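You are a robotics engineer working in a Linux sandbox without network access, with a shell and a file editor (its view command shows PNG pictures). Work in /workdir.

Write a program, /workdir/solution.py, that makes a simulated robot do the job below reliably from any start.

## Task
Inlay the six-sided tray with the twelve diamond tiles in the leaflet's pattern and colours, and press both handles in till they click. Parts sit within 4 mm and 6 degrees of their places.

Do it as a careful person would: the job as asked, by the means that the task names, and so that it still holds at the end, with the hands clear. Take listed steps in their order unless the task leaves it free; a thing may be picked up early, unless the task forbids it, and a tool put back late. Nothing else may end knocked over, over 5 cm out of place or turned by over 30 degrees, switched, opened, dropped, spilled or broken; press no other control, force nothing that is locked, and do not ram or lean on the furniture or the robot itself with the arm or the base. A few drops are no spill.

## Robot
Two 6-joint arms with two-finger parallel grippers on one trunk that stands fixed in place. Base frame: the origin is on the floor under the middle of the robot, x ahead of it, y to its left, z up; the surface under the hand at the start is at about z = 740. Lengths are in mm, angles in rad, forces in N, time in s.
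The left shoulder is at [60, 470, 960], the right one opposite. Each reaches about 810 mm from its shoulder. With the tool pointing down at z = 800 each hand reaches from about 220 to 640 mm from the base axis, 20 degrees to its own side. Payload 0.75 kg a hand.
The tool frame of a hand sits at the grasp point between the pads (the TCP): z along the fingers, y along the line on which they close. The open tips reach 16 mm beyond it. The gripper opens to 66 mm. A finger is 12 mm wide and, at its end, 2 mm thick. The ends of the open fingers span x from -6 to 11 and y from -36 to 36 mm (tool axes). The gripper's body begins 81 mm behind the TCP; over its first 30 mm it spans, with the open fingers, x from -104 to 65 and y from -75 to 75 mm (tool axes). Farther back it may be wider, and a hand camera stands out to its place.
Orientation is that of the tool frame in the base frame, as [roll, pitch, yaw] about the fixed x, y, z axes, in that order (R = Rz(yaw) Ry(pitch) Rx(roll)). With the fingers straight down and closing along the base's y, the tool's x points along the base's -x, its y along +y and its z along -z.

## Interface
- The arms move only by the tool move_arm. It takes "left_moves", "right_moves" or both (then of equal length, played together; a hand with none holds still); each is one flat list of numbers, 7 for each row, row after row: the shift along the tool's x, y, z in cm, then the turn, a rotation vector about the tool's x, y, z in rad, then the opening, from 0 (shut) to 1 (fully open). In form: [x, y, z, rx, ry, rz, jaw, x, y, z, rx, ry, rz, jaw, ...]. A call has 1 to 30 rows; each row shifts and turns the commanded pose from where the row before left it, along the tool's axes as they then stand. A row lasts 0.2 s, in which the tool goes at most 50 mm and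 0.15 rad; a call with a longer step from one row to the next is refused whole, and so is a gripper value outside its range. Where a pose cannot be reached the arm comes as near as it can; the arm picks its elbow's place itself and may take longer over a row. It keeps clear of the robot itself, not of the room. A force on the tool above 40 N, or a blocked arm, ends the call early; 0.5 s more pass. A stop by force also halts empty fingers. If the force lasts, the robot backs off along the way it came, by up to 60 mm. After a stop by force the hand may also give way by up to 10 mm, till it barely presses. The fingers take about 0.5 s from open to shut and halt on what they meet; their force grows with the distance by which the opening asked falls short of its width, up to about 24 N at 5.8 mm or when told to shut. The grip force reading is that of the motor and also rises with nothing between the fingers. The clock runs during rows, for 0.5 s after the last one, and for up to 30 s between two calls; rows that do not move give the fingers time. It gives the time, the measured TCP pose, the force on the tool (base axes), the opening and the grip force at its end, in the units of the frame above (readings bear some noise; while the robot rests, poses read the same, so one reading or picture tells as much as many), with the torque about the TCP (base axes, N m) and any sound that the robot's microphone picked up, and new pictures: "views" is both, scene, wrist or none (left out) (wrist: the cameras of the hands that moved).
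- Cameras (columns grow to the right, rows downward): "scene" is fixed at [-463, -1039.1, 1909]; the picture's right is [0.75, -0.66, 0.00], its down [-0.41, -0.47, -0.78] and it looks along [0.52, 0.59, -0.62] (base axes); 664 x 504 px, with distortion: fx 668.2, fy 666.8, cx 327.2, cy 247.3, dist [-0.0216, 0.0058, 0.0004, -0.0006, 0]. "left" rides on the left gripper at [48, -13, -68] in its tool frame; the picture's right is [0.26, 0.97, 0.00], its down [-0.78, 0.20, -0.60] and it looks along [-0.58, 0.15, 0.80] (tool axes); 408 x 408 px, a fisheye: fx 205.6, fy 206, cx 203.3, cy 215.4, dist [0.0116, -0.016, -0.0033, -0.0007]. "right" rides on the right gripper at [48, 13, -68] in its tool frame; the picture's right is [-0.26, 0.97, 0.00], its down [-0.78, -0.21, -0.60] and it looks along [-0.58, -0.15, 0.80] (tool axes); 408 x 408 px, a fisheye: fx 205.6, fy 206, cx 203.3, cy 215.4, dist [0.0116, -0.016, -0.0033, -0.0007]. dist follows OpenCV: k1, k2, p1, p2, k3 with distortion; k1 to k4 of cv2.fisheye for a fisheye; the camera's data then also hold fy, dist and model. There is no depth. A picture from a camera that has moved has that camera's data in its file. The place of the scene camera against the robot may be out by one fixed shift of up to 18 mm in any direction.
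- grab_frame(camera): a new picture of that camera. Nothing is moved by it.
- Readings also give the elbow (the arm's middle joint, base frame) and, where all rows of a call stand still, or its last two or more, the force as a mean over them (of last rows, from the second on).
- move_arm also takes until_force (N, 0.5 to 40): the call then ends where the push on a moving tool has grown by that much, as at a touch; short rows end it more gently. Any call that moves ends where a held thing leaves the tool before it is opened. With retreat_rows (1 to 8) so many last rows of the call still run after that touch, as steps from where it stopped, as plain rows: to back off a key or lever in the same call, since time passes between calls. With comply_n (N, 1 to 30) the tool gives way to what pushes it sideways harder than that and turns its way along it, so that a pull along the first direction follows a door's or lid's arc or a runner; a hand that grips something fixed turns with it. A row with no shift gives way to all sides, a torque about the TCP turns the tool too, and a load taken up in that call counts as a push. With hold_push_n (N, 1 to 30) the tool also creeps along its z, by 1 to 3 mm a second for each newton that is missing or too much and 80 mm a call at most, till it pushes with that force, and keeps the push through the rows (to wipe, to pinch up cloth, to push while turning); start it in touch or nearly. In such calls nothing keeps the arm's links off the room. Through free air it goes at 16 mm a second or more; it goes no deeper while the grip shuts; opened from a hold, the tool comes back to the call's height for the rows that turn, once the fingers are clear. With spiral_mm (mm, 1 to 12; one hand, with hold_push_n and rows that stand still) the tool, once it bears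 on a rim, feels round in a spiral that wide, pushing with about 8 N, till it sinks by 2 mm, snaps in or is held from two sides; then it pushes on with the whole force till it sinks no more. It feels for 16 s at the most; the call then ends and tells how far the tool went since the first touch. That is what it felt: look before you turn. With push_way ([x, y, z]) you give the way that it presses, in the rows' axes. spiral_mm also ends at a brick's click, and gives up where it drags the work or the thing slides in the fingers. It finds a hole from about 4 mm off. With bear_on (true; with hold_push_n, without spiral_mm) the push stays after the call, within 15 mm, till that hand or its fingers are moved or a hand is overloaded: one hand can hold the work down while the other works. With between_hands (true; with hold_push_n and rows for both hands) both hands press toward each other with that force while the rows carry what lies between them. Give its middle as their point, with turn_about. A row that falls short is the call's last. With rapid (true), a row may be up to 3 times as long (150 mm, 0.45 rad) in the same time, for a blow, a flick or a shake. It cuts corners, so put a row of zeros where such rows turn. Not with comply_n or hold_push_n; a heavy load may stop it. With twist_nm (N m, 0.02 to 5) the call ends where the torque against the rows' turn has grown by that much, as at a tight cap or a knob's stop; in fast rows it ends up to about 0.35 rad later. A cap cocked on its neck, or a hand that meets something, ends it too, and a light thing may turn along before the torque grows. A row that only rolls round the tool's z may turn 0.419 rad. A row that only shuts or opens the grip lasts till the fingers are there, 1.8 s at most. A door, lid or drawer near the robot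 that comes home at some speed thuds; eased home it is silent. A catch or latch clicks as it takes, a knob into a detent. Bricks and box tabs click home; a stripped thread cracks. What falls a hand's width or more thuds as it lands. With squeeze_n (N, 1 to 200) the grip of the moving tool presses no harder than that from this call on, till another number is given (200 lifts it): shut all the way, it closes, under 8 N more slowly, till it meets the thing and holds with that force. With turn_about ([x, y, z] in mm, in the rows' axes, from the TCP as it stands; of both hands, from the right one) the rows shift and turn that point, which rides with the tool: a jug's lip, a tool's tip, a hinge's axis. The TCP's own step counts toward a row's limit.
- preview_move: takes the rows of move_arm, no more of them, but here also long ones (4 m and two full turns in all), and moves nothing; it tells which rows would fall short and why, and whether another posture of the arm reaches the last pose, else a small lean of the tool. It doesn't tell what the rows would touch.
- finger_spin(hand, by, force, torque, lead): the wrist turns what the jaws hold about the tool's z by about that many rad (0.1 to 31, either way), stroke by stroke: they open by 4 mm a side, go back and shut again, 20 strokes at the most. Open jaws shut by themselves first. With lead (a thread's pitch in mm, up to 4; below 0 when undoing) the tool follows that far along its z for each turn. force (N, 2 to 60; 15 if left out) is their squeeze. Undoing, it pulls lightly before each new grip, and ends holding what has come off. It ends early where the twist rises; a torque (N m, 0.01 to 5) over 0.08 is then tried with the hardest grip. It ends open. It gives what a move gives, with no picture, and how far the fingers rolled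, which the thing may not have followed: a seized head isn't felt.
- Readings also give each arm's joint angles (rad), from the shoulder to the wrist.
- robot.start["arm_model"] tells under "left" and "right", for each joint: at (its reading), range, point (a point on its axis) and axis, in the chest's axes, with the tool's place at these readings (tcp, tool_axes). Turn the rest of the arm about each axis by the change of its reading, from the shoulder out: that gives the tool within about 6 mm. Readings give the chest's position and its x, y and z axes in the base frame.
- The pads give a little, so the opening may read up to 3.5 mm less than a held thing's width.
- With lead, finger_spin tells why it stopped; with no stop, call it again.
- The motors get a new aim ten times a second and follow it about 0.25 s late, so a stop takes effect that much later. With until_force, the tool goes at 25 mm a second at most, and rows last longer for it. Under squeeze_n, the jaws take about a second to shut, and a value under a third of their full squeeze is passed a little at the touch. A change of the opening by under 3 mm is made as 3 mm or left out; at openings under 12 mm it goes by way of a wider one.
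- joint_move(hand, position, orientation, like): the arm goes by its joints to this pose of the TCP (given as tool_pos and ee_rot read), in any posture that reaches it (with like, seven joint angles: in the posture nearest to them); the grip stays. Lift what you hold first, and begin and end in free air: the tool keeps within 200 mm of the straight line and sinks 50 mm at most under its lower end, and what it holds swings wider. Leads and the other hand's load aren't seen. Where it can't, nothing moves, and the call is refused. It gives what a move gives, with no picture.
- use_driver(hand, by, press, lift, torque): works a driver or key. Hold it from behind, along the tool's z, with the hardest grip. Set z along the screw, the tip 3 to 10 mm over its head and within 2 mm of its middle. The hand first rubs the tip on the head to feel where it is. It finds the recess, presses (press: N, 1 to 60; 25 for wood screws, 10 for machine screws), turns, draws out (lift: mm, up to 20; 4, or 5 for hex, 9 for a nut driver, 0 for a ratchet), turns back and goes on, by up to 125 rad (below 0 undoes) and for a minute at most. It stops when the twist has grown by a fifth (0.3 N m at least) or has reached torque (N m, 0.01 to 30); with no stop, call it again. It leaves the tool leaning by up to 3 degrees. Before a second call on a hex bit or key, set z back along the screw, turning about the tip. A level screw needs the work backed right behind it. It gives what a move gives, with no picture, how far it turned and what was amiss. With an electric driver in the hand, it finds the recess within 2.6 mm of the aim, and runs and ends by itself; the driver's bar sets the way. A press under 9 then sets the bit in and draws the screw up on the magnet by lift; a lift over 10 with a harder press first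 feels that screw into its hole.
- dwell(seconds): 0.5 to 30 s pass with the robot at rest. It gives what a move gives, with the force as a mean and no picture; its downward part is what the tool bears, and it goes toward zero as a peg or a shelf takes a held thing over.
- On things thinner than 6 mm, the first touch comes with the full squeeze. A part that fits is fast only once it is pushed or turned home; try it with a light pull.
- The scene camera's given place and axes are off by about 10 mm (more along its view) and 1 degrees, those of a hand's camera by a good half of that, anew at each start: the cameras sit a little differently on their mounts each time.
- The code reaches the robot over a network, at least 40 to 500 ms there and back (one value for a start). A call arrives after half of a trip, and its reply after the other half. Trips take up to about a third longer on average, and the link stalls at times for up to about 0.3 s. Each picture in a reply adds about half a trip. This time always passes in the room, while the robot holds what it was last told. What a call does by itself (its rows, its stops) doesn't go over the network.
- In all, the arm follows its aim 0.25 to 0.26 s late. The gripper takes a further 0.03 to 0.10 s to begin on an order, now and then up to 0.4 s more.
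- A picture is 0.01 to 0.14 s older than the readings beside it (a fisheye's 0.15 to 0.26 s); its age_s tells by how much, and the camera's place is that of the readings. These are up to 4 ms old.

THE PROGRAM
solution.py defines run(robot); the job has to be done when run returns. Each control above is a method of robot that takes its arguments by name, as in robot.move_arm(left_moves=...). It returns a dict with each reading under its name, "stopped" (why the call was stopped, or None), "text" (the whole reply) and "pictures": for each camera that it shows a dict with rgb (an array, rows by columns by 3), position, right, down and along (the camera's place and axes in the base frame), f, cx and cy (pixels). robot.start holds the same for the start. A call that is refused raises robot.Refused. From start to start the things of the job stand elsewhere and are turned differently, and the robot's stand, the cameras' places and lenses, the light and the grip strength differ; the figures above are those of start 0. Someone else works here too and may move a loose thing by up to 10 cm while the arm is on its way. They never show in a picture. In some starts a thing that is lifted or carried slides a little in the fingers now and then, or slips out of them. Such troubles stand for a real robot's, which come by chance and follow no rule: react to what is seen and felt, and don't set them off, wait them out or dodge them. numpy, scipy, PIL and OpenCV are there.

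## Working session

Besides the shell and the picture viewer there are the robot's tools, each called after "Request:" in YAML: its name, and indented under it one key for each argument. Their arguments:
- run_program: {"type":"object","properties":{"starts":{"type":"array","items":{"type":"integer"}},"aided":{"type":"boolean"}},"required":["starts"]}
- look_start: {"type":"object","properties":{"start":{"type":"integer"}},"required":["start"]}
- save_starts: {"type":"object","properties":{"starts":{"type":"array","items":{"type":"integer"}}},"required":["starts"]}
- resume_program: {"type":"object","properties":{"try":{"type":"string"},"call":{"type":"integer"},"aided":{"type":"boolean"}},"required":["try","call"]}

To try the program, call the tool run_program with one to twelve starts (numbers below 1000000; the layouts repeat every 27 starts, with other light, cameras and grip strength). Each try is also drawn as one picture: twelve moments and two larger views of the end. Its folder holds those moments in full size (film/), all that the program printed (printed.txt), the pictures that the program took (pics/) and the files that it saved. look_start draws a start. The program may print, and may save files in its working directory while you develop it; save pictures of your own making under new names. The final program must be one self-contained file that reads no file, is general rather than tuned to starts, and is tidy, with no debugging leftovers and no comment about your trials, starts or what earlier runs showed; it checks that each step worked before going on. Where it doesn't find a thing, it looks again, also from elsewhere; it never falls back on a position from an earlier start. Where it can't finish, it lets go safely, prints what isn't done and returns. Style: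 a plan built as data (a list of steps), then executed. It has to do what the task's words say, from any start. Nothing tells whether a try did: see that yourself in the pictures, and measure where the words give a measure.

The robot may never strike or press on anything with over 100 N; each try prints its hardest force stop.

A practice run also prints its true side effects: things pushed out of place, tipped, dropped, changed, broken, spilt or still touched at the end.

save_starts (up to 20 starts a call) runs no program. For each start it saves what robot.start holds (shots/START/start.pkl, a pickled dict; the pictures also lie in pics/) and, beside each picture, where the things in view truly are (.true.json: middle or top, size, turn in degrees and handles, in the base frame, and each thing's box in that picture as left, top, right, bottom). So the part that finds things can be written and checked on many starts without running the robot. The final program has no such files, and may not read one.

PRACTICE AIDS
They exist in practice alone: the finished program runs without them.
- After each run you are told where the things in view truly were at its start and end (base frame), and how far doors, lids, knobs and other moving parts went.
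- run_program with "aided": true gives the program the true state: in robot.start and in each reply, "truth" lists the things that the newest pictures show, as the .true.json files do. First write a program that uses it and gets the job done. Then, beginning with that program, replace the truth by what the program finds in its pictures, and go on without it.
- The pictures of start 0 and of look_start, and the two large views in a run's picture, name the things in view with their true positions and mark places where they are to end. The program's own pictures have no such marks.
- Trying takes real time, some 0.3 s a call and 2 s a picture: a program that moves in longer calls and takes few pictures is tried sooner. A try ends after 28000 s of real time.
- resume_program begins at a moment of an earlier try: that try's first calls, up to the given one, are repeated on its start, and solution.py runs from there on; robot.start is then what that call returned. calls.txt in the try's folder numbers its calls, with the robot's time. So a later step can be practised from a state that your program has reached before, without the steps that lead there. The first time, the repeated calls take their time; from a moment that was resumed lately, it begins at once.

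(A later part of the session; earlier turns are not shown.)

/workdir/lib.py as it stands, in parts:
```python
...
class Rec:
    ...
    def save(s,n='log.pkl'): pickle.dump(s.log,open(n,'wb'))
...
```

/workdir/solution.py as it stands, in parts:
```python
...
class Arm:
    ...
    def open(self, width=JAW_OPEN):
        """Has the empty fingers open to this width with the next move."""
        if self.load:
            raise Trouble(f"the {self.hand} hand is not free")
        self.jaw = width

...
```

Request:
run_program:
  starts: [273,274,275,291,294,295,297,298,305,318,321,325]

```text
start 273: the program ran to its end; ended at 1663 s after 768 calls; force stops 0; side effects: none; picture: runs/062_start273/film.png
truly, at the start (base frame, mm): cream diamond tile middle [418.0, 305.0, 761.0], turned 123.0 degrees; cream diamond tile middle [626.0, -157.0, 761.0], turned -95.0 degrees; cream diamond tile middle [548.0, 427.0, 761.0], turned -88.0 degrees; cream diamond tile middle [544.0, -300.0, 761.0], turned 80.0 degrees; green diamond tile middle [551.0, -131.0, 761.0], turned 90.0 degrees; green diamond tile middle [626.0, 307.0, 761.0], turned -88.0 degrees; green diamond tile middle [622.0, -307.0, 761.0], turned 90.0 degrees; green diamond tile middle [460.0, 427.0, 761.0], turned -86.0 degrees; blue diamond tile middle [636.0, 427.0, 761.0], turned -88.0 degrees; blue diamond tile middle [435.0, -144.0, 761.0], turned 83.0 degrees; blue diamond tile middle [538.0, 307.0, 761.0], turned -86.0 degrees; blue diamond tile middle [460.0, -277.0, 761.0], turned -95.0 degrees; brass handle middle [710.0, 405.0, 781.0], turned 0.0 degrees; brass handle middle [756.0, -218.0, 758.0], turned 2.0 degrees; inlay carrying board middle [575.0, 75.0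, 753.0], turned -90.0 degrees; six-sided tray middle [595.0, 75.0, 765.0], turned -90.0 degrees
truly, at the end (base frame, mm): cream diamond tile middle [679.0, 76.0, 769.0], turned -90.0 degrees; cream diamond tile middle [596.0, 27.0, 769.0], turned -90.0 degrees; cream diamond tile middle [511.0, 75.0, 769.0], turned 90.0 degrees; cream diamond tile middle [595.0, 124.0, 769.0], turned -89.0 degrees; green diamond tile middle [553.0, 50.0, 769.0], turned 30.0 degrees; green diamond tile middle [552.0, 148.0, 769.0], turned -149.0 degrees; green diamond tile middle [637.0, 2.0, 769.0], turned -150.0 degrees; green diamond tile middle [637.0, 100.0, 769.0], turned 30.0 degrees; blue diamond tile middle [553.0, 2.0, 769.0], turned 150.0 degrees; blue diamond tile middle [637.0, 51.0, 769.0], turned 150.0 degrees; blue diamond tile middle [636.0, 149.0, 769.0], turned 151.0 degrees; blue diamond tile middle [553.0, 100.0, 769.0], turned 151.0 degrees; brass handle middle [594.0, 200.0, 789.0], turned -89.0 degrees; brass handle middle [596.0, -49.0, 789.0], turned -89.0 degrees
lay the tile at -120 degrees: a move was stopped: stopped in row 6 (left hand): the held thing left the tool; the commanded pose is now the measured one
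lay the tile at 30 degrees: a move was stopped: stopped in row 23 (left hand): the held thing left the tool; the commanded pose is now the measured one
Done.

start 274: the program ran to its end; ended at 1952 s after 881 calls; force stops 0; side effects: none; picture: runs/062_start274/film.png
truly, at the start (base frame, mm): cream diamond tile middle [450.0, 257.0, 761.0], turned -86.0 degrees; cream diamond tile middle [632.0, -190.0, 761.0], turned 88.0 degrees; cream diamond tile middle [548.0, 377.0, 761.0], turned -88.0 degrees; cream diamond tile middle [548.0, -327.0, 761.0], turned -93.0 degrees; green diamond tile middle [538.0, -207.0, 761.0], turned -95.0 degrees; green diamond tile middle [626.0, 257.0, 761.0], turned -88.0 degrees; green diamond tile middle [636.0, -327.0, 761.0], turned -93.0 degrees; green diamond tile middle [453.0, 416.0, 761.0], turned -98.0 degrees; blue diamond tile middle [636.0, 377.0, 761.0], turned -88.0 degrees; blue diamond tile middle [450.0, -207.0, 761.0], turned -93.0 degrees; blue diamond tile middle [540.0, 245.0, 761.0], turned 85.0 degrees; blue diamond tile middle [448.0, -417.0, 756.0], turned -19.0 degrees; brass handle middle [676.0, 395.0, 770.0], turned 48.0 degrees; brass handle middle [695.0, -459.0, 747.0], turned -87.0 degrees; six-sided tray middle [595.0, 25.0, 765.0], turned -90.0 degrees; inlay carrying board middle [575.0, 25.0, 753.0], turned -90.0 degrees
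truly, at the end (base frame, mm): cream diamond tile middle [677.0, 30.0, 769.0], turned -90.0 degrees; cream diamond tile middle [594.0, -19.0, 769.0], turned 90.0 degrees; cream diamond tile middle [509.0, 29.0, 769.0], turned 90.0 degrees; cream diamond tile middle [594.0, 79.0, 769.0], turned 90.0 degrees; green diamond tile middle [636.0, -43.0, 769.0], turned -150.0 degrees; green diamond tile middle [551.0, 103.0, 769.0], turned -150.0 degrees; green diamond tile middle [551.0, 5.0, 769.0], turned 31.0 degrees; green diamond tile middle [635.0, 55.0, 769.0], turned 31.0 degrees; blue diamond tile middle [552.0, 55.0, 769.0], turned 150.0 degrees; blue diamond tile middle [552.0, -44.0, 769.0], turned -30.0 degrees; blue diamond tile middle [635.0, 103.0, 769.0], turned 150.0 degrees; blue diamond tile middle [636.0, 6.0, 769.0], turned -30.0 degrees; brass handle middle [593.0, 154.0, 789.0], turned 91.0 degrees; brass handle middle [595.0, -95.0, 789.0], turned 90.0 degrees
lay the tile at 180 degrees: a move was stopped: stopped in row 26 (left hand): the held thing left the tool; the commanded pose is now the measured one
lay the tile at 150 degrees: a move was stopped: stopped in row 23 (left hand): the held thing left the tool; the commanded pose is now the measured one
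press the left handle in: the handle has turned too far in the fingers
press the left handle in: the handle has turned too far in the fingers
Done.

start 275: the program ran to its end; ended at 1363 s after 628 calls; force stops 0; side effects: none; picture: runs/062_start275/film.png
truly, at the start (base frame, mm): cream diamond tile middle [378.0, 234.0, 761.0], turned 169.0 degrees; cream diamond tile middle [583.0, -227.0, 761.0], turned 80.0 degrees; cream diamond tile middle [498.0, 327.0, 761.0], turned -88.0 degrees; cream diamond tile middle [498.0, -377.0, 761.0], turned -93.0 degrees; green diamond tile middle [488.0, -257.0, 761.0], turned -95.0 degrees; green diamond tile middle [576.0, 207.0, 761.0], turned -88.0 degrees; green diamond tile middle [604.0, -435.0, 761.0], turned 153.0 degrees; green diamond tile middle [362.0, 378.0, 761.0], turned -109.0 degrees; blue diamond tile middle [586.0, 327.0, 761.0], turned -88.0 degrees; blue diamond tile middle [400.0, -257.0, 761.0], turned -93.0 degrees; blue diamond tile middle [488.0, 207.0, 761.0], turned -86.0 degrees; blue diamond tile middle [394.0, -392.0, 761.0], turned -46.0 degrees; brass handle middle [731.0, 289.0, 747.0], turned -179.0 degrees; brass handle middle [692.0, -285.0, 762.0], turned -139.0 degrees; inlay carrying board middle [525.0, -25.0, 753.0], turned -90.0 degrees; six-sided tray middle [545.0, -25.0, 765.0], turned -90.0 degrees
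truly, at the end (base frame, mm): cream diamond tile middle [545.0, -79.0, 769.0], turned -89.0 degrees; cream diamond tile middle [628.0, -29.0, 769.0], turned 91.0 degrees; cream diamond tile middle [543.0, 19.0, 769.0], turned 91.0 degrees; cream diamond tile middle [460.0, -32.0, 769.0], turned 91.0 degrees; green diamond tile middle [588.0, -102.0, 769.0], turned 31.0 degrees; green diamond tile middle [501.0, 42.0, 769.0], turned 31.0 degrees; green diamond tile middle [586.0, -5.0, 769.0], turned -148.0 degrees; green diamond tile middle [503.0, -56.0, 769.0], turned 31.0 degrees; blue diamond tile middle [502.0, -6.0, 769.0], turned 151.0 degrees; blue diamond tile middle [504.0, -104.0, 769.0], turned -29.0 degrees; blue diamond tile middle [585.0, 44.0, 769.0], turned 151.0 degrees; blue diamond tile middle [587.0, -53.0, 769.0], turned 151.0 degrees; brass handle middle [542.0, 94.0, 789.0], turned 91.0 degrees; brass handle middle [548.0, -154.0, 789.0], turned -88.0 degrees
press the right handle in: a pose is beyond the right arm's reach
press the right handle in: a move was stopped: stopped in row 19 (right hand): the held thing left the tool; the commanded pose is now the measured one
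Done.

start 291: the program ran to its end; ended at 1438 s after 681 calls; force stops 0; side effects: none; picture: runs/062_start291/film.png
truly, at the start (base frame, mm): cream diamond tile middle [400.0, 257.0, 761.0], turned -86.0 degrees; cream diamond tile middle [620.0, -186.0, 761.0], turned -125.0 degrees; cream diamond tile middle [488.0, 428.0, 761.0], turned -96.0 degrees; cream diamond tile middle [498.0, -327.0, 761.0], turned -93.0 degrees; green diamond tile middle [488.0, -207.0, 761.0], turned -95.0 degrees; green diamond tile middle [595.0, 219.0, 761.0], turned -168.0 degrees; green diamond tile middle [586.0, -327.0, 761.0], turned -93.0 degrees; green diamond tile middle [385.0, 422.0, 761.0], turned -6.0 degrees; blue diamond tile middle [586.0, 377.0, 761.0], turned -88.0 degrees; blue diamond tile middle [370.0, -219.0, 761.0], turned 146.0 degrees; blue diamond tile middle [488.0, 257.0, 761.0], turned -86.0 degrees; blue diamond tile middle [368.0, -390.0, 761.0], turned -125.0 degrees; brass handle middle [660.0, 355.0, 781.0], turned 0.0 degrees; brass handle middle [692.0, -391.0, 762.0], turned 94.0 degrees; six-sided tray middle [545.0, 25.0, 765.0], turned -90.0 degrees; inlay carrying board middle [525.0, 25.0, 753.0], turned -90.0 degrees
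truly, at the end (base frame, mm): cream diamond tile middle [628.0, 22.0, 769.0], turned 90.0 degrees; cream diamond tile middle [544.0, -27.0, 769.0], turned -90.0 degrees; cream diamond tile middle [460.0, 23.0, 769.0], turned 90.0 degrees; cream diamond tile middle [546.0, 70.0, 769.0], turned 90.0 degrees; green diamond tile middle [586.0, -51.0, 769.0], turned 30.0 degrees; green diamond tile middle [503.0, 96.0, 769.0], turned -150.0 degrees; green diamond tile middle [502.0, -2.0, 769.0], turned 29.0 degrees; green diamond tile middle [587.0, 46.0, 769.0], turned -150.0 degrees; blue diamond tile middle [587.0, -2.0, 769.0], turned 150.0 degrees; blue diamond tile middle [501.0, -51.0, 769.0], turned -30.0 degrees; blue diamond tile middle [587.0, 95.0, 769.0], turned 150.0 degrees; blue diamond tile middle [502.0, 48.0, 769.0], turned -30.0 degrees; brass handle middle [545.0, 147.0, 789.0], turned -91.0 degrees; brass handle middle [544.0, -102.0, 789.0], turned -91.0 degrees
Done.

start 294: the program ran to its end; ended at 1621 s after 711 calls; force stops 0; side effects: none; picture: runs/062_start294/film.png
truly, at the start (base frame, mm): cream diamond tile middle [409.0, 155.0, 761.0], turned -99.0 degrees; cream diamond tile middle [626.0, -257.0, 761.0], turned -95.0 degrees; cream diamond tile middle [548.0, 327.0, 761.0], turned -88.0 degrees; cream diamond tile middle [548.0, -377.0, 761.0], turned -93.0 degrees; green diamond tile middle [538.0, -257.0, 761.0], turned -95.0 degrees; green diamond tile middle [626.0, 207.0, 761.0], turned -88.0 degrees; green diamond tile middle [636.0, -377.0, 761.0], turned -93.0 degrees; green diamond tile middle [455.0, 410.0, 760.0], turned -102.0 degrees; blue diamond tile middle [636.0, 327.0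, 761.0], turned -88.0 degrees; blue diamond tile middle [428.0, -234.0, 761.0], turned -114.0 degrees; blue diamond tile middle [538.0, 207.0, 761.0], turned -86.0 degrees; blue diamond tile middle [439.0, -418.0, 761.0], turned -41.0 degrees; brass handle middle [710.0, 305.0, 781.0], turned 0.0 degrees; brass handle middle [727.0, -416.0, 762.0], turned -64.0 degrees; inlay carrying board middle [575.0, -25.0, 753.0], turned -90.0 degrees; six-sided tray middle [595.0, -25.0, 765.0], turned -90.0 degrees
truly, at the end (base frame, mm): cream diamond tile middle [599.0, -70.0, 769.0], turned -88.0 degrees; cream diamond tile middle [681.0, -19.0, 769.0], turned -88.0 degrees; cream diamond tile middle [596.0, 27.0, 769.0], turned 91.0 degrees; cream diamond tile middle [513.0, -24.0, 769.0], turned 92.0 degrees; green diamond tile middle [641.0, -93.0, 769.0], turned 32.0 degrees; green diamond tile middle [556.0, -48.0, 769.0], turned -148.0 degrees; green diamond tile middle [638.0, 4.0, 769.0], turned 32.0 degrees; green diamond tile middle [553.0, 50.0, 769.0], turned 32.0 degrees; blue diamond tile middle [555.0, 2.0, 769.0], turned -28.0 degrees; blue diamond tile middle [558.0, -96.0, 769.0], turned -28.0 degrees; blue diamond tile middle [637.0, 53.0, 769.0], turned -29.0 degrees; blue diamond tile middle [640.0, -44.0, 769.0], turned -29.0 degrees; brass handle middle [594.0, 103.0, 789.0], turned -88.0 degrees; brass handle middle [602.0, -146.0, 789.0], turned -89.0 degrees
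lay the tile at -30 degrees: a move was stopped: stopped in row 29 (right hand): the held thing left the tool; the commanded pose is now the measured one
press the right handle in: a pose is beyond the right arm's reach
Done.

start 295: the program ran to its end; ended at 1681 s after 695 calls; force stops 0; side effects: none; picture: runs/062_start295/film.png
truly, at the start (base frame, mm): cream diamond tile middle [368.0, 178.0, 761.0], turned -39.0 degrees; cream diamond tile middle [643.0, -281.0, 761.0], turned -28.0 degrees; cream diamond tile middle [366.0, 2.0, 761.0], turned 98.0 degrees; cream diamond tile middle [475.0, -489.0, 761.0], turned 10.0 degrees; green diamond tile middle [483.0, -364.0, 761.0], turned -90.0 degrees; green diamond tile middle [500.0, 313.0, 761.0], turned -67.0 degrees; green diamond tile middle [595.0, -493.0, 761.0], turned -108.0 degrees; green diamond tile middle [374.0, 346.0, 761.0], turned 74.0 degrees; blue diamond tile middle [586.0, 142.0, 761.0], turned 102.0 degrees; blue diamond tile middle [358.0, -281.0, 761.0], turned -71.0 degrees; blue diamond tile middle [479.0, 140.0, 761.0], turned -107.0 degrees; blue diamond tile middle [366.0, -434.0, 761.0], turned 66.0 degrees; brass handle middle [687.0, 343.0, 753.0], turned 52.0 degrees; brass handle middle [692.0, -510.0, 753.0], turned -31.0 degrees; inlay carrying board middle [525.0, -75.0, 753.0], turned -90.0 degrees; six-sided tray middle [545.0, -75.0, 765.0], turned -90.0 degrees
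truly, at the end (base frame, mm): cream diamond tile middle [544.0, -129.0, 769.0], turned 90.0 degrees; cream diamond tile middle [628.0, -81.0, 769.0], turned 89.0 degrees; cream diamond tile middle [459.0, -79.0, 769.0], turned 89.0 degrees; cream diamond tile middle [545.0, -31.0, 769.0], turned -91.0 degrees; green diamond tile middle [502.0, -6.0, 769.0], turned -151.0 degrees; green diamond tile middle [586.0, -55.0, 769.0], turned 29.0 degrees; green diamond tile middle [585.0, -153.0, 769.0], turned 30.0 degrees; green diamond tile middle [501.0, -103.0, 769.0], turned -151.0 degrees; blue diamond tile middle [502.0, -54.0, 769.0], turned 149.0 degrees; blue diamond tile middle [501.0, -152.0, 769.0], turned 149.0 degrees; blue diamond tile middle [587.0, -7.0, 769.0], turned 149.0 degrees; blue diamond tile middle [586.0, -103.0, 769.0], turned 149.0 degrees; brass handle middle [545.0, 45.0, 789.0], turned 89.0 degrees; brass handle middle [543.0, -204.0, 789.0], turned -91.0 degrees
Done.

start 297: the program ran to its end; ended at 1365 s after 603 calls; force stops 0; side effects: none; picture: runs/062_start297/film.png
truly, at the start (base frame, mm): cream diamond tile middle [373.0, 282.0, 761.0], turned -39.0 degrees; cream diamond tile middle [622.0, -187.0, 761.0], turned 108.0 degrees; cream diamond tile middle [498.0, 377.0, 761.0], turned -88.0 degrees; cream diamond tile middle [498.0, -327.0, 761.0], turned -93.0 degrees; green diamond tile middle [488.0, -207.0, 761.0], turned -95.0 degrees; green diamond tile middle [576.0, 257.0, 761.0], turned -88.0 degrees; green diamond tile middle [601.0, -372.0, 761.0], turned 160.0 degrees; green diamond tile middle [378.0, 438.0, 761.0], turned -128.0 degrees; blue diamond tile middle [586.0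, 377.0, 761.0], turned -88.0 degrees; blue diamond tile middle [394.0, -186.0, 761.0], turned 77.0 degrees; blue diamond tile middle [488.0, 257.0, 761.0], turned -86.0 degrees; blue diamond tile middle [381.0, -381.0, 761.0], turned 27.0 degrees; brass handle middle [698.0, 417.0, 762.0], turned -156.0 degrees; brass handle middle [714.0, -334.0, 753.0], turned 0.0 degrees; inlay carrying board middle [525.0, 25.0, 753.0], turned -90.0 degrees; six-sided tray middle [545.0, 25.0, 765.0], turned -90.0 degrees
truly, at the end (base frame, mm): cream diamond tile middle [625.0, 25.0, 769.0], turned 90.0 degrees; cream diamond tile middle [541.0, 74.0, 769.0], turned 90.0 degrees; cream diamond tile middle [456.0, 24.0, 769.0], turned 90.0 degrees; cream diamond tile middle [541.0, -24.0, 769.0], turned 90.0 degrees; green diamond tile middle [583.0, -48.0, 769.0], turned -150.0 degrees; green diamond tile middle [499.0, 98.0, 769.0], turned -150.0 degrees; green diamond tile middle [498.0, -1.0, 769.0], turned -150.0 degrees; green diamond tile middle [584.0, 49.0, 769.0], turned 30.0 degrees; blue diamond tile middle [583.0, 98.0, 769.0], turned 150.0 degrees; blue diamond tile middle [499.0, -49.0, 769.0], turned 150.0 degrees; blue diamond tile middle [584.0, 1.0, 769.0], turned 150.0 degrees; blue diamond tile middle [499.0, 49.0, 769.0], turned -30.0 degrees; brass handle middle [541.0, 149.0, 789.0], turned 90.0 degrees; brass handle middle [541.0, -100.0, 789.0], turned -90.0 degrees
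Done.

start 298: the program ran to its end; ended at 1452 s after 697 calls; force stops 0; side effects: none; picture: runs/062_start298/film.png
truly, at the start (base frame, mm): cream diamond tile middle [411.0, 244.0, 761.0], turned 55.0 degrees; cream diamond tile middle [626.0, -207.0, 761.0], turned -95.0 degrees; cream diamond tile middle [548.0, 377.0, 761.0], turned -88.0 degrees; cream diamond tile middle [548.0, -327.0, 761.0], turned -93.0 degrees; green diamond tile middle [538.0, -207.0, 761.0], turned -95.0 degrees; green diamond tile middle [626.0, 257.0, 761.0], turned -88.0 degrees; green diamond tile middle [636.0, -327.0, 761.0], turned -93.0 degrees; green diamond tile middle [460.0, 377.0, 761.0], turned -86.0 degrees; blue diamond tile middle [636.0, 377.0, 761.0], turned -88.0 degrees; blue diamond tile middle [418.0, -55.0, 761.0], turned 86.0 degrees; blue diamond tile middle [538.0, 257.0, 761.0], turned -86.0 degrees; blue diamond tile middle [441.0, -339.0, 761.0], turned -10.0 degrees; brass handle middle [741.0, 282.0, 762.0], turned 125.0 degrees; brass handle middle [708.0, -195.0, 762.0], turned -155.0 degrees; inlay carrying board middle [575.0, 25.0, 753.0], turned -90.0 degrees; six-sided tray middle [595.0, 25.0, 765.0], turned -90.0 degrees
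truly, at the end (base frame, mm): cream diamond tile middle [677.0, 22.0, 769.0], turned -90.0 degrees; cream diamond tile middle [593.0, -26.0, 769.0], turned -90.0 degrees; cream diamond tile middle [508.0, 23.0, 769.0], turned 90.0 degrees; cream diamond tile middle [594.0, 72.0, 769.0], turned 90.0 degrees; green diamond tile middle [634.0, -51.0, 769.0], turned -150.0 degrees; green diamond tile middle [551.0, 96.0, 769.0], turned -150.0 degrees; green diamond tile middle [551.0, -2.0, 769.0], turned 30.0 degrees; green diamond tile middle [636.0, 47.0, 769.0], turned 30.0 degrees; blue diamond tile middle [634.0, -1.0, 769.0], turned 150.0 degrees; blue diamond tile middle [550.0, -50.0, 769.0], turned -30.0 degrees; blue diamond tile middle [635.0, 96.0, 769.0], turned 150.0 degrees; blue diamond tile middle [552.0, 48.0, 769.0], turned 150.0 degrees; brass handle middle [594.0, 147.0, 789.0], turned 90.0 degrees; brass handle middle [592.0, -102.0, 789.0], turned -90.0 degrees
lay the tile at 120 degrees: a move was stopped: stopped in row 5 (left hand): the held thing left the tool; the commanded pose is now the measured one
Done.

start 305: the program ran to its end; ended at 1720 s after 729 calls; force stops 0; side effects: none; picture: runs/062_start305/film.png
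truly, at the start (base frame, mm): cream diamond tile middle [422.0, 341.0, 761.0], turned 74.0 degrees; cream diamond tile middle [661.0, -122.0, 761.0], turned 162.0 degrees; cream diamond tile middle [548.0, 427.0, 761.0], turned -88.0 degrees; cream diamond tile middle [540.0, -275.0, 761.0], turned 83.0 degrees; green diamond tile middle [538.0, -157.0, 761.0], turned -95.0 degrees; green diamond tile middle [626.0, 307.0, 761.0], turned -88.0 degrees; green diamond tile middle [648.0, -246.0, 761.0], turned -147.0 degrees; green diamond tile middle [443.0, 473.0, 761.0], turned -52.0 degrees; blue diamond tile middle [656.0, 498.0, 761.0], turned 87.0 degrees; blue diamond tile middle [434.0, -156.0, 761.0], turned 164.0 degrees; blue diamond tile middle [538.0, 307.0, 761.0], turned -86.0 degrees; blue diamond tile middle [430.0, -283.0, 761.0], turned -121.0 degrees; brass handle middle [680.0, 292.0, 762.0], turned 176.0 degrees; brass handle middle [757.0, -264.0, 756.0], turned 3.0 degrees; inlay carrying board middle [575.0, 75.0, 753.0], turned -90.0 degrees; six-sided tray middle [595.0, 75.0, 765.0], turned -90.0 degrees
truly, at the end (base frame, mm): cream diamond tile middle [680.0, 66.0, 769.0], turned -92.0 degrees; cream diamond tile middle [595.0, 20.0, 769.0], turned 88.0 degrees; cream diamond tile middle [513.0, 72.0, 769.0], turned 88.0 degrees; cream diamond tile middle [598.0, 118.0, 769.0], turned 88.0 degrees; green diamond tile middle [635.0, -5.0, 769.0], turned -152.0 degrees; green diamond tile middle [639.0, 93.0, 769.0], turned -152.0 degrees; green diamond tile middle [554.0, 47.0, 769.0], turned -151.0 degrees; green diamond tile middle [558.0, 144.0, 769.0], turned 28.0 degrees; blue diamond tile middle [552.0, -2.0, 769.0],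 turned -32.0 degrees; blue diamond tile middle [638.0, 44.0, 769.0], turned 147.0 degrees; blue diamond tile middle [641.0, 141.0, 769.0], turned -32.0 degrees; blue diamond tile middle [556.0, 96.0, 769.0], turned -32.0 degrees; brass handle middle [602.0, 194.0, 789.0], turned 88.0 degrees; brass handle middle [593.0, -55.0, 789.0], turned -92.0 degrees
press the right handle in: the handle has turned too far in the fingers
Done.

start 318: the program ran to its end; ended at 1640 s after 664 calls; force stops 0; side effects: none; picture: runs/062_start318/film.png
truly, at the start (base frame, mm): cream diamond tile middle [400.0, 257.0, 761.0], turned -86.0 degrees; cream diamond tile middle [620.0, -186.0, 761.0], turned -125.0 degrees; cream diamond tile middle [488.0, 428.0, 761.0], turned -96.0 degrees; cream diamond tile middle [498.0, -327.0, 761.0], turned -93.0 degrees; green diamond tile middle [488.0, -207.0, 761.0], turned -95.0 degrees; green diamond tile middle [595.0, 219.0, 761.0], turned -168.0 degrees; green diamond tile middle [586.0, -327.0, 761.0], turned -93.0 degrees; green diamond tile middle [385.0, 422.0, 761.0], turned -6.0 degrees; blue diamond tile middle [586.0, 377.0, 761.0], turned -88.0 degrees; blue diamond tile middle [370.0, -219.0, 761.0], turned 146.0 degrees; blue diamond tile middle [488.0, 257.0, 761.0], turned -86.0 degrees; blue diamond tile middle [368.0, -390.0, 761.0], turned -125.0 degrees; brass handle middle [660.0, 355.0, 781.0], turned 0.0 degrees; brass handle middle [692.0, -391.0, 762.0], turned 94.0 degrees; six-sided tray middle [545.0, 25.0, 765.0], turned -90.0 degrees; inlay carrying board middle [525.0, 25.0, 753.0], turned -90.0 degrees
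truly, at the end (base frame, mm): cream diamond tile middle [629.0, 22.0, 769.0], turned 90.0 degrees; cream diamond tile middle [545.0, -27.0, 769.0], turned -90.0 degrees; cream diamond tile middle [460.0, 22.0, 769.0], turned 90.0 degrees; cream diamond tile middle [545.0, 70.0, 769.0], turned 90.0 degrees; green diamond tile middle [587.0, -51.0, 769.0], turned 30.0 degrees; green diamond tile middle [502.0, 95.0, 769.0], turned -150.0 degrees; green diamond tile middle [502.0, -2.0, 769.0], turned 31.0 degrees; green diamond tile middle [587.0, 46.0, 769.0], turned -150.0 degrees; blue diamond tile middle [587.0, -2.0, 769.0], turned 150.0 degrees; blue diamond tile middle [502.0, -52.0, 769.0], turned -30.0 degrees; blue diamond tile middle [587.0, 95.0, 769.0], turned 150.0 degrees; blue diamond tile middle [503.0, 47.0, 769.0], turned -30.0 degrees; brass handle middle [544.0, 146.0, 789.0], turned -90.0 degrees; brass handle middle [545.0, -103.0, 789.0], turned -90.0 degrees
press the right handle in: the handle has turned too far in the fingers
Done.

start 321: the program ran to its end; ended at 1494 s after 737 calls; force stops 0; side effects: none; picture: runs/062_start321/film.png
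truly, at the start (base frame, mm): cream diamond tile middle [409.0, 155.0, 761.0], turned -99.0 degrees; cream diamond tile middle [626.0, -257.0, 761.0], turned -95.0 degrees; cream diamond tile middle [548.0, 327.0, 761.0], turned -88.0 degrees; cream diamond tile middle [548.0, -377.0, 761.0], turned -93.0 degrees; green diamond tile middle [538.0, -257.0, 761.0], turned -95.0 degrees; green diamond tile middle [626.0, 207.0, 761.0], turned -88.0 degrees; green diamond tile middle [636.0, -377.0, 761.0], turned -93.0 degrees; green diamond tile middle [455.0, 410.0, 760.0], turned -102.0 degrees; blue diamond tile middle [636.0, 327.0, 761.0], turned -88.0 degrees; blue diamond tile middle [428.0, -234.0, 761.0], turned -114.0 degrees; blue diamond tile middle [538.0, 207.0, 761.0], turned -86.0 degrees; blue diamond tile middle [439.0, -418.0, 761.0], turned -41.0 degrees; brass handle middle [710.0, 305.0, 781.0], turned 0.0 degrees; brass handle middle [727.0, -416.0, 762.0], turned -64.0 degrees; inlay carrying board middle [575.0, -25.0, 753.0], turned -90.0 degrees; six-sided tray middle [595.0, -25.0, 765.0], turned -90.0 degrees
truly, at the end (base frame, mm): cream diamond tile middle [679.0, -21.0, 769.0], turned -89.0 degrees; cream diamond tile middle [511.0, -23.0, 769.0], turned -89.0 degrees; cream diamond tile middle [594.0, 26.0, 769.0], turned 91.0 degrees; cream diamond tile middle [596.0, -71.0, 769.0], turned 91.0 degrees; green diamond tile middle [638.0, -95.0, 769.0], turned 31.0 degrees; green diamond tile middle [554.0, -48.0, 769.0], turned -150.0 degrees; green diamond tile middle [636.0, 3.0, 769.0], turned 31.0 degrees; green diamond tile middle [552.0, 50.0, 769.0], turned -149.0 degrees; blue diamond tile middle [553.0, 2.0, 769.0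], turned -29.0 degrees; blue diamond tile middle [555.0, -96.0, 769.0], turned -29.0 degrees; blue diamond tile middle [636.0, 51.0, 769.0], turned -29.0 degrees; blue diamond tile middle [638.0, -45.0, 769.0], turned 151.0 degrees; brass handle middle [594.0, 102.0, 789.0], turned -89.0 degrees; brass handle middle [597.0, -147.0, 789.0], turned -90.0 degrees
lay the tile at 60 degrees: a move was stopped: stopped in row 6 (left hand): the held thing left the tool; the commanded pose is now the measured one
press the right handle in: a pose is beyond the right arm's reach
Done.

start 325: the program ran to its end; ended at 1182 s after 584 calls; force stops 0; side effects: none; picture: runs/062_start325/film.png
truly, at the start (base frame, mm): cream diamond tile middle [411.0, 244.0, 761.0], turned 55.0 degrees; cream diamond tile middle [626.0, -207.0, 761.0], turned -95.0 degrees; cream diamond tile middle [548.0, 377.0, 761.0], turned -88.0 degrees; cream diamond tile middle [548.0, -327.0, 761.0], turned -93.0 degrees; green diamond tile middle [538.0, -207.0, 761.0], turned -95.0 degrees; green diamond tile middle [626.0, 257.0, 761.0], turned -88.0 degrees; green diamond tile middle [636.0, -327.0, 761.0], turned -93.0 degrees; green diamond tile middle [460.0, 377.0, 761.0], turned -86.0 degrees; blue diamond tile middle [636.0, 377.0, 761.0], turned -88.0 degrees; blue diamond tile middle [418.0, -55.0, 761.0], turned 86.0 degrees; blue diamond tile middle [538.0, 257.0, 761.0], turned -86.0 degrees; blue diamond tile middle [441.0, -339.0, 761.0], turned -10.0 degrees; brass handle middle [741.0, 281.0, 762.0], turned 125.0 degrees; brass handle middle [708.0, -196.0, 762.0], turned -155.0 degrees; inlay carrying board middle [575.0, 25.0, 753.0],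 turned -90.0 degrees; six-sided tray middle [595.0, 25.0, 765.0], turned -90.0 degrees
truly, at the end (base frame, mm): cream diamond tile middle [682.0, 29.0, 769.0], turned -90.0 degrees; cream diamond tile middle [600.0, -20.0, 769.0], turned -89.0 degrees; cream diamond tile middle [513.0, 27.0, 769.0], turned 91.0 degrees; cream diamond tile middle [597.0, 77.0, 769.0], turned 90.0 degrees; green diamond tile middle [641.0, -45.0, 769.0], turned -149.0 degrees; green diamond tile middle [555.0, 101.0, 769.0], turned -149.0 degrees; green diamond tile middle [556.0, 3.0, 769.0], turned 31.0 degrees; green diamond tile middle [640.0, 53.0, 769.0], turned 30.0 degrees; blue diamond tile middle [641.0, 5.0, 769.0], turned 150.0 degrees; blue diamond tile middle [556.0, -46.0, 769.0], turned -29.0 degrees; blue diamond tile middle [639.0, 102.0, 769.0], turned 151.0 degrees; blue diamond tile middle [555.0, 52.0, 769.0], turned 152.0 degrees; brass handle middle [596.0, 152.0, 789.0], turned 91.0 degrees; brass handle middle [600.0, -96.0, 789.0], turned -89.0 degrees
Done.
```

```bash
cd /workdir && python - <<'EOF'
import re
s=open('chk.py').read()
new='''E={
273:"679 76 -90 596 27 -90 511 75 90 595 124 -89 553 50 30 552 148 -149 637 2 -150 637 100 30 553 2 150 637 51 150 636 149 151 553 100 151 594 200 -89 596 -49 -89",
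274:"677 30 -90 594 -19 90 509 29 90 594 79 90 636 -43 -150 551 103 -150 551 5 31 635 55 31 552 55 150 552 -44 -30 635 103 150 636 6 -30 593 154 91 595 -95 90",
275:"545 -79 -89 628 -29 91 543 19 91 460 -32 91 588 -102 31 501 42 31 586 -5 -148 503 -56 31 502 -6 151 504 -104 -29 585 44 151 587 -53 151 542 94 91 548 -154 -88",
291:"628 22 90 544 -27 -90 460 23 90 546 70 90 586 -51 30 503 96 -150 502 -2 29 587 46 -150 587 -2 150 501 -51 -30 587 95 150 502 48 -30 545 147 -91 544 -102 -91",
294:"599 -70 -88 681 -19 -88 596 27 91 513 -24 92 641 -93 32 556 -48 -148 638 4 32 553 50 32 555 2 -28 558 -96 -28 637 53 -29 640 -44 -29 594 103 -88 602 -146 -89",
295:"544 -129 90 628 -81 89 459 -79 89 545 -31 -91 502 -6 -151 586 -55 29 585 -153 30 501 -103 -151 502 -54 149 501 -152 149 587 -7 149 586 -103 149 545 45 89 543 -204 -91",
297:"625 25 90 541 74 90 456 24 90 541 -24 90 583 -48 -150 499 98 -150 498 -1 -150 584 49 30 583 98 150 499 -49 150 584 1 150 499 49 -30 541 149 90 541 -100 -90",
298:"677 22 -90 593 -26 -90 508 23 90 594 72 90 634 -51 -150 551 96 -150 551 -2 30 636 47 30 634 -1 150 550 -50 -30 635 96 150 552 48 150 594 147 90 592 -102 -90",
305:"680 66 -92 595 20 88 513 72 88 598 118 88 635 -5 -152 639 93 -152 554 47 -151 558 144 28 552 -2 -32 638 44 147 641 141 -32 556 96 -32 602 194 88 593 -55 -92",
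318:"629 22 90 545 -27 -90 460 22 90 545 70 90 587 -51 30 502 95 -150 502 -2 31 587 46 -150 587 -2 150 502 -52 -30 587 95 150 503 47 -30 544 146 -90 545 -103 -90",
321:"679 -21 -89 511 -23 -89 594 26 91 596 -71 91 638 -95 31 554 -48 -150 636 3 31 552 50 -149 553 2 -29 555 -96 -29 636 51 -29 638 -45 151 594 102 -89 597 -147 -90",
325:"682 29 -90 600 -20 -89 513 27 91 597 77 90 641 -45 -149 555 101 -149 556 3 31 640 53 30 641 5 150 556 -46 -29 639 102 151 555 52 152 596 152 91 600 -96 -89"}
'''
open('chk3.py','w').write(re.sub(r'E=\{.*?\}\n',lambda m:new,s,count=1,flags=re.S))
import glob
from PIL import Image
fs=[sorted(glob.glob(d+'/film/*'))[-1] for d in sorted(glob.glob('/workdir/runs/062_*'))]
W,H=440,334
m=Image.new('RGB',(W*4,H*3))
for i,f in enumerate(fs): m.paste(Image.open(f).convert('RGB').resize((W,H),Image.LANCZOS),(i%4*W,i//4*H))
m.save('/workdir/v/ends062.png')
EOF
python chk3.py; cmp solution.py runs/062_start325/solution.py && echo same; cat runs/062_*/printed.txt | grep -c "left the tool"; grep -l "left the tool" runs/062_*/printed.txt | wc -l; grep -l "turned too far" runs/062_*/printed.txt | wc -l; grep -l "beyond the" runs/062_*/printed.txt | wc -l
```

```text
273 12 slots, worst mm/deg [1.1 0.5] lies [{90}, {30}, {150}] handle gap 249.0
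274 12 slots, worst mm/deg [1.5 0.5] lies [{90}, {30}, {150}] handle gap 249.0
275 12 slots, worst mm/deg [1.8 0.6] lies [{90}, {30}, {150}] handle gap 248.1
291 12 slots, worst mm/deg [1.8 0.8] lies [{90}, {30}, {150}] handle gap 249.0
294 12 slots, worst mm/deg [1.6 0.8] lies [{90}, {30}, {150}] handle gap 249.1
295 12 slots, worst mm/deg [1.2 0.5] lies [{90}, {30}, {150}] handle gap 249.0
297 12 slots, worst mm/deg [1.3 0. ] lies [{90}, {30}, {150}] handle gap 249.0
298 12 slots, worst mm/deg [1.6 0.5] lies [{90}, {30}, {150}] handle gap 249.0
305 12 slots, worst mm/deg [2.1 1.1] lies [{90}, {30}, {150}] handle gap 249.2
318 12 slots, worst mm/deg [1.5 0.8] lies [{90}, {30}, {150}] handle gap 249.0
321 12 slots, worst mm/deg [1.6 0.7] lies [{90}, {30}, {150}] handle gap 249.0
325 12 slots, worst mm/deg [1.4 1.1] lies [{90}, {30}, {150}] handle gap 248.0
same
8
6
3
3
```

View /workdir/v/ends062.png

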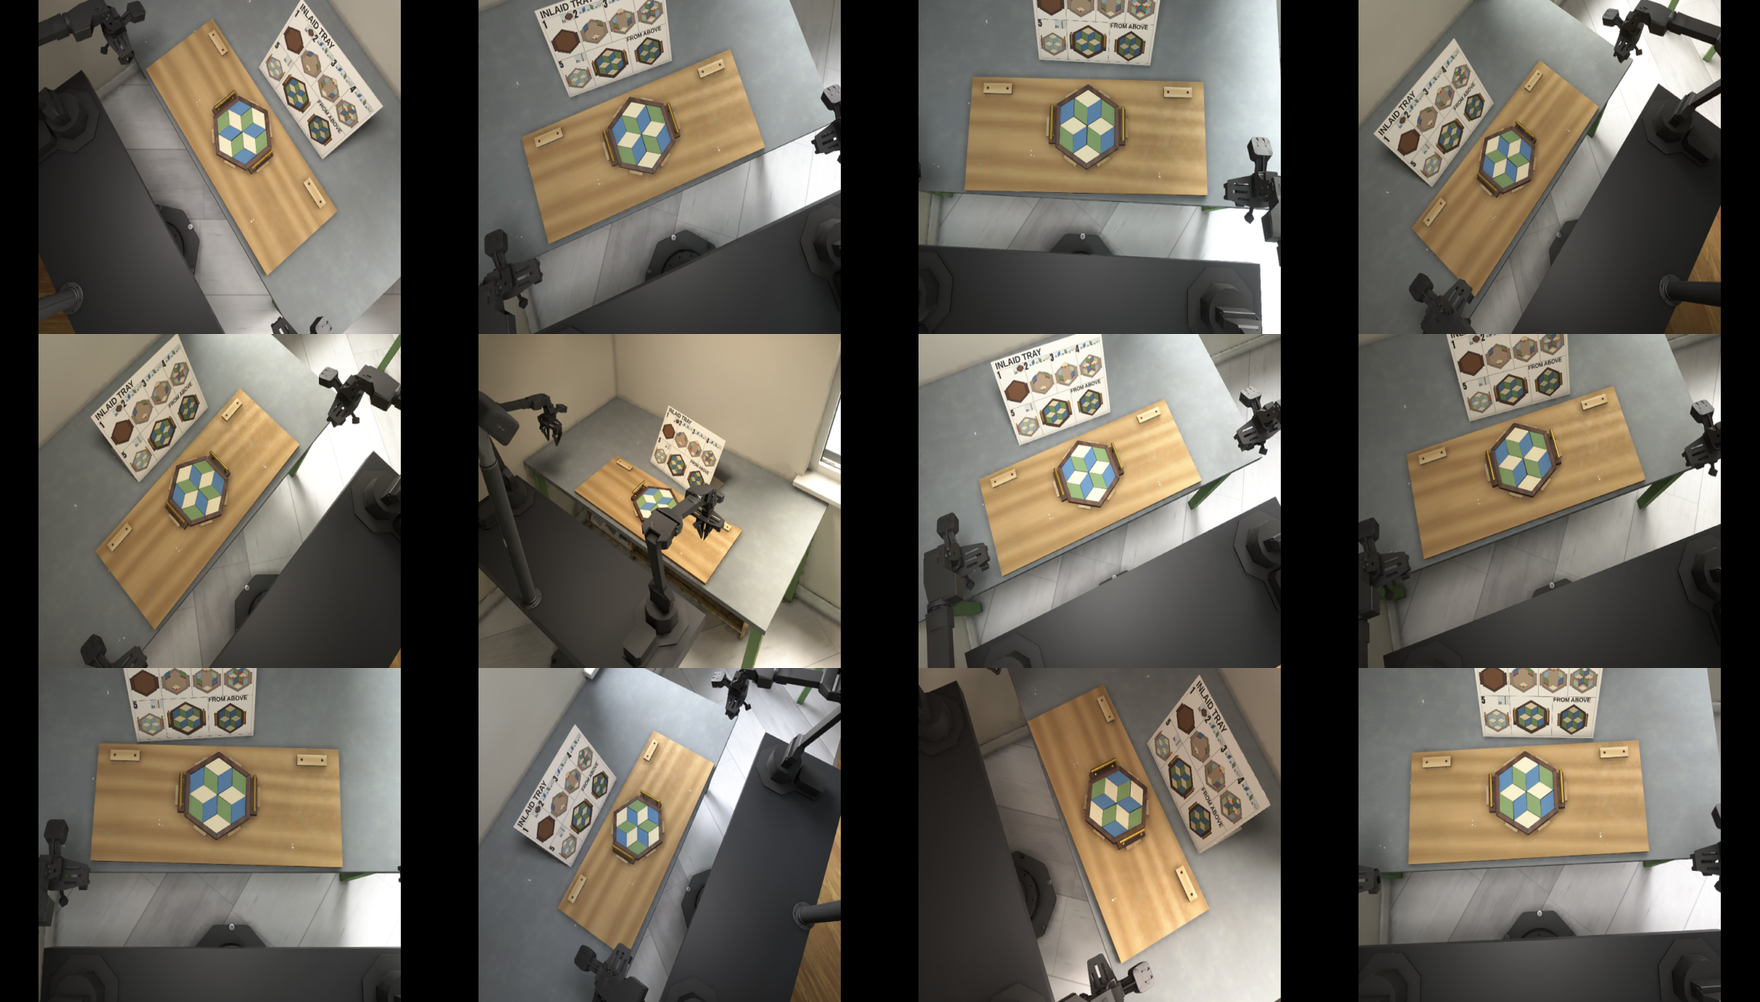

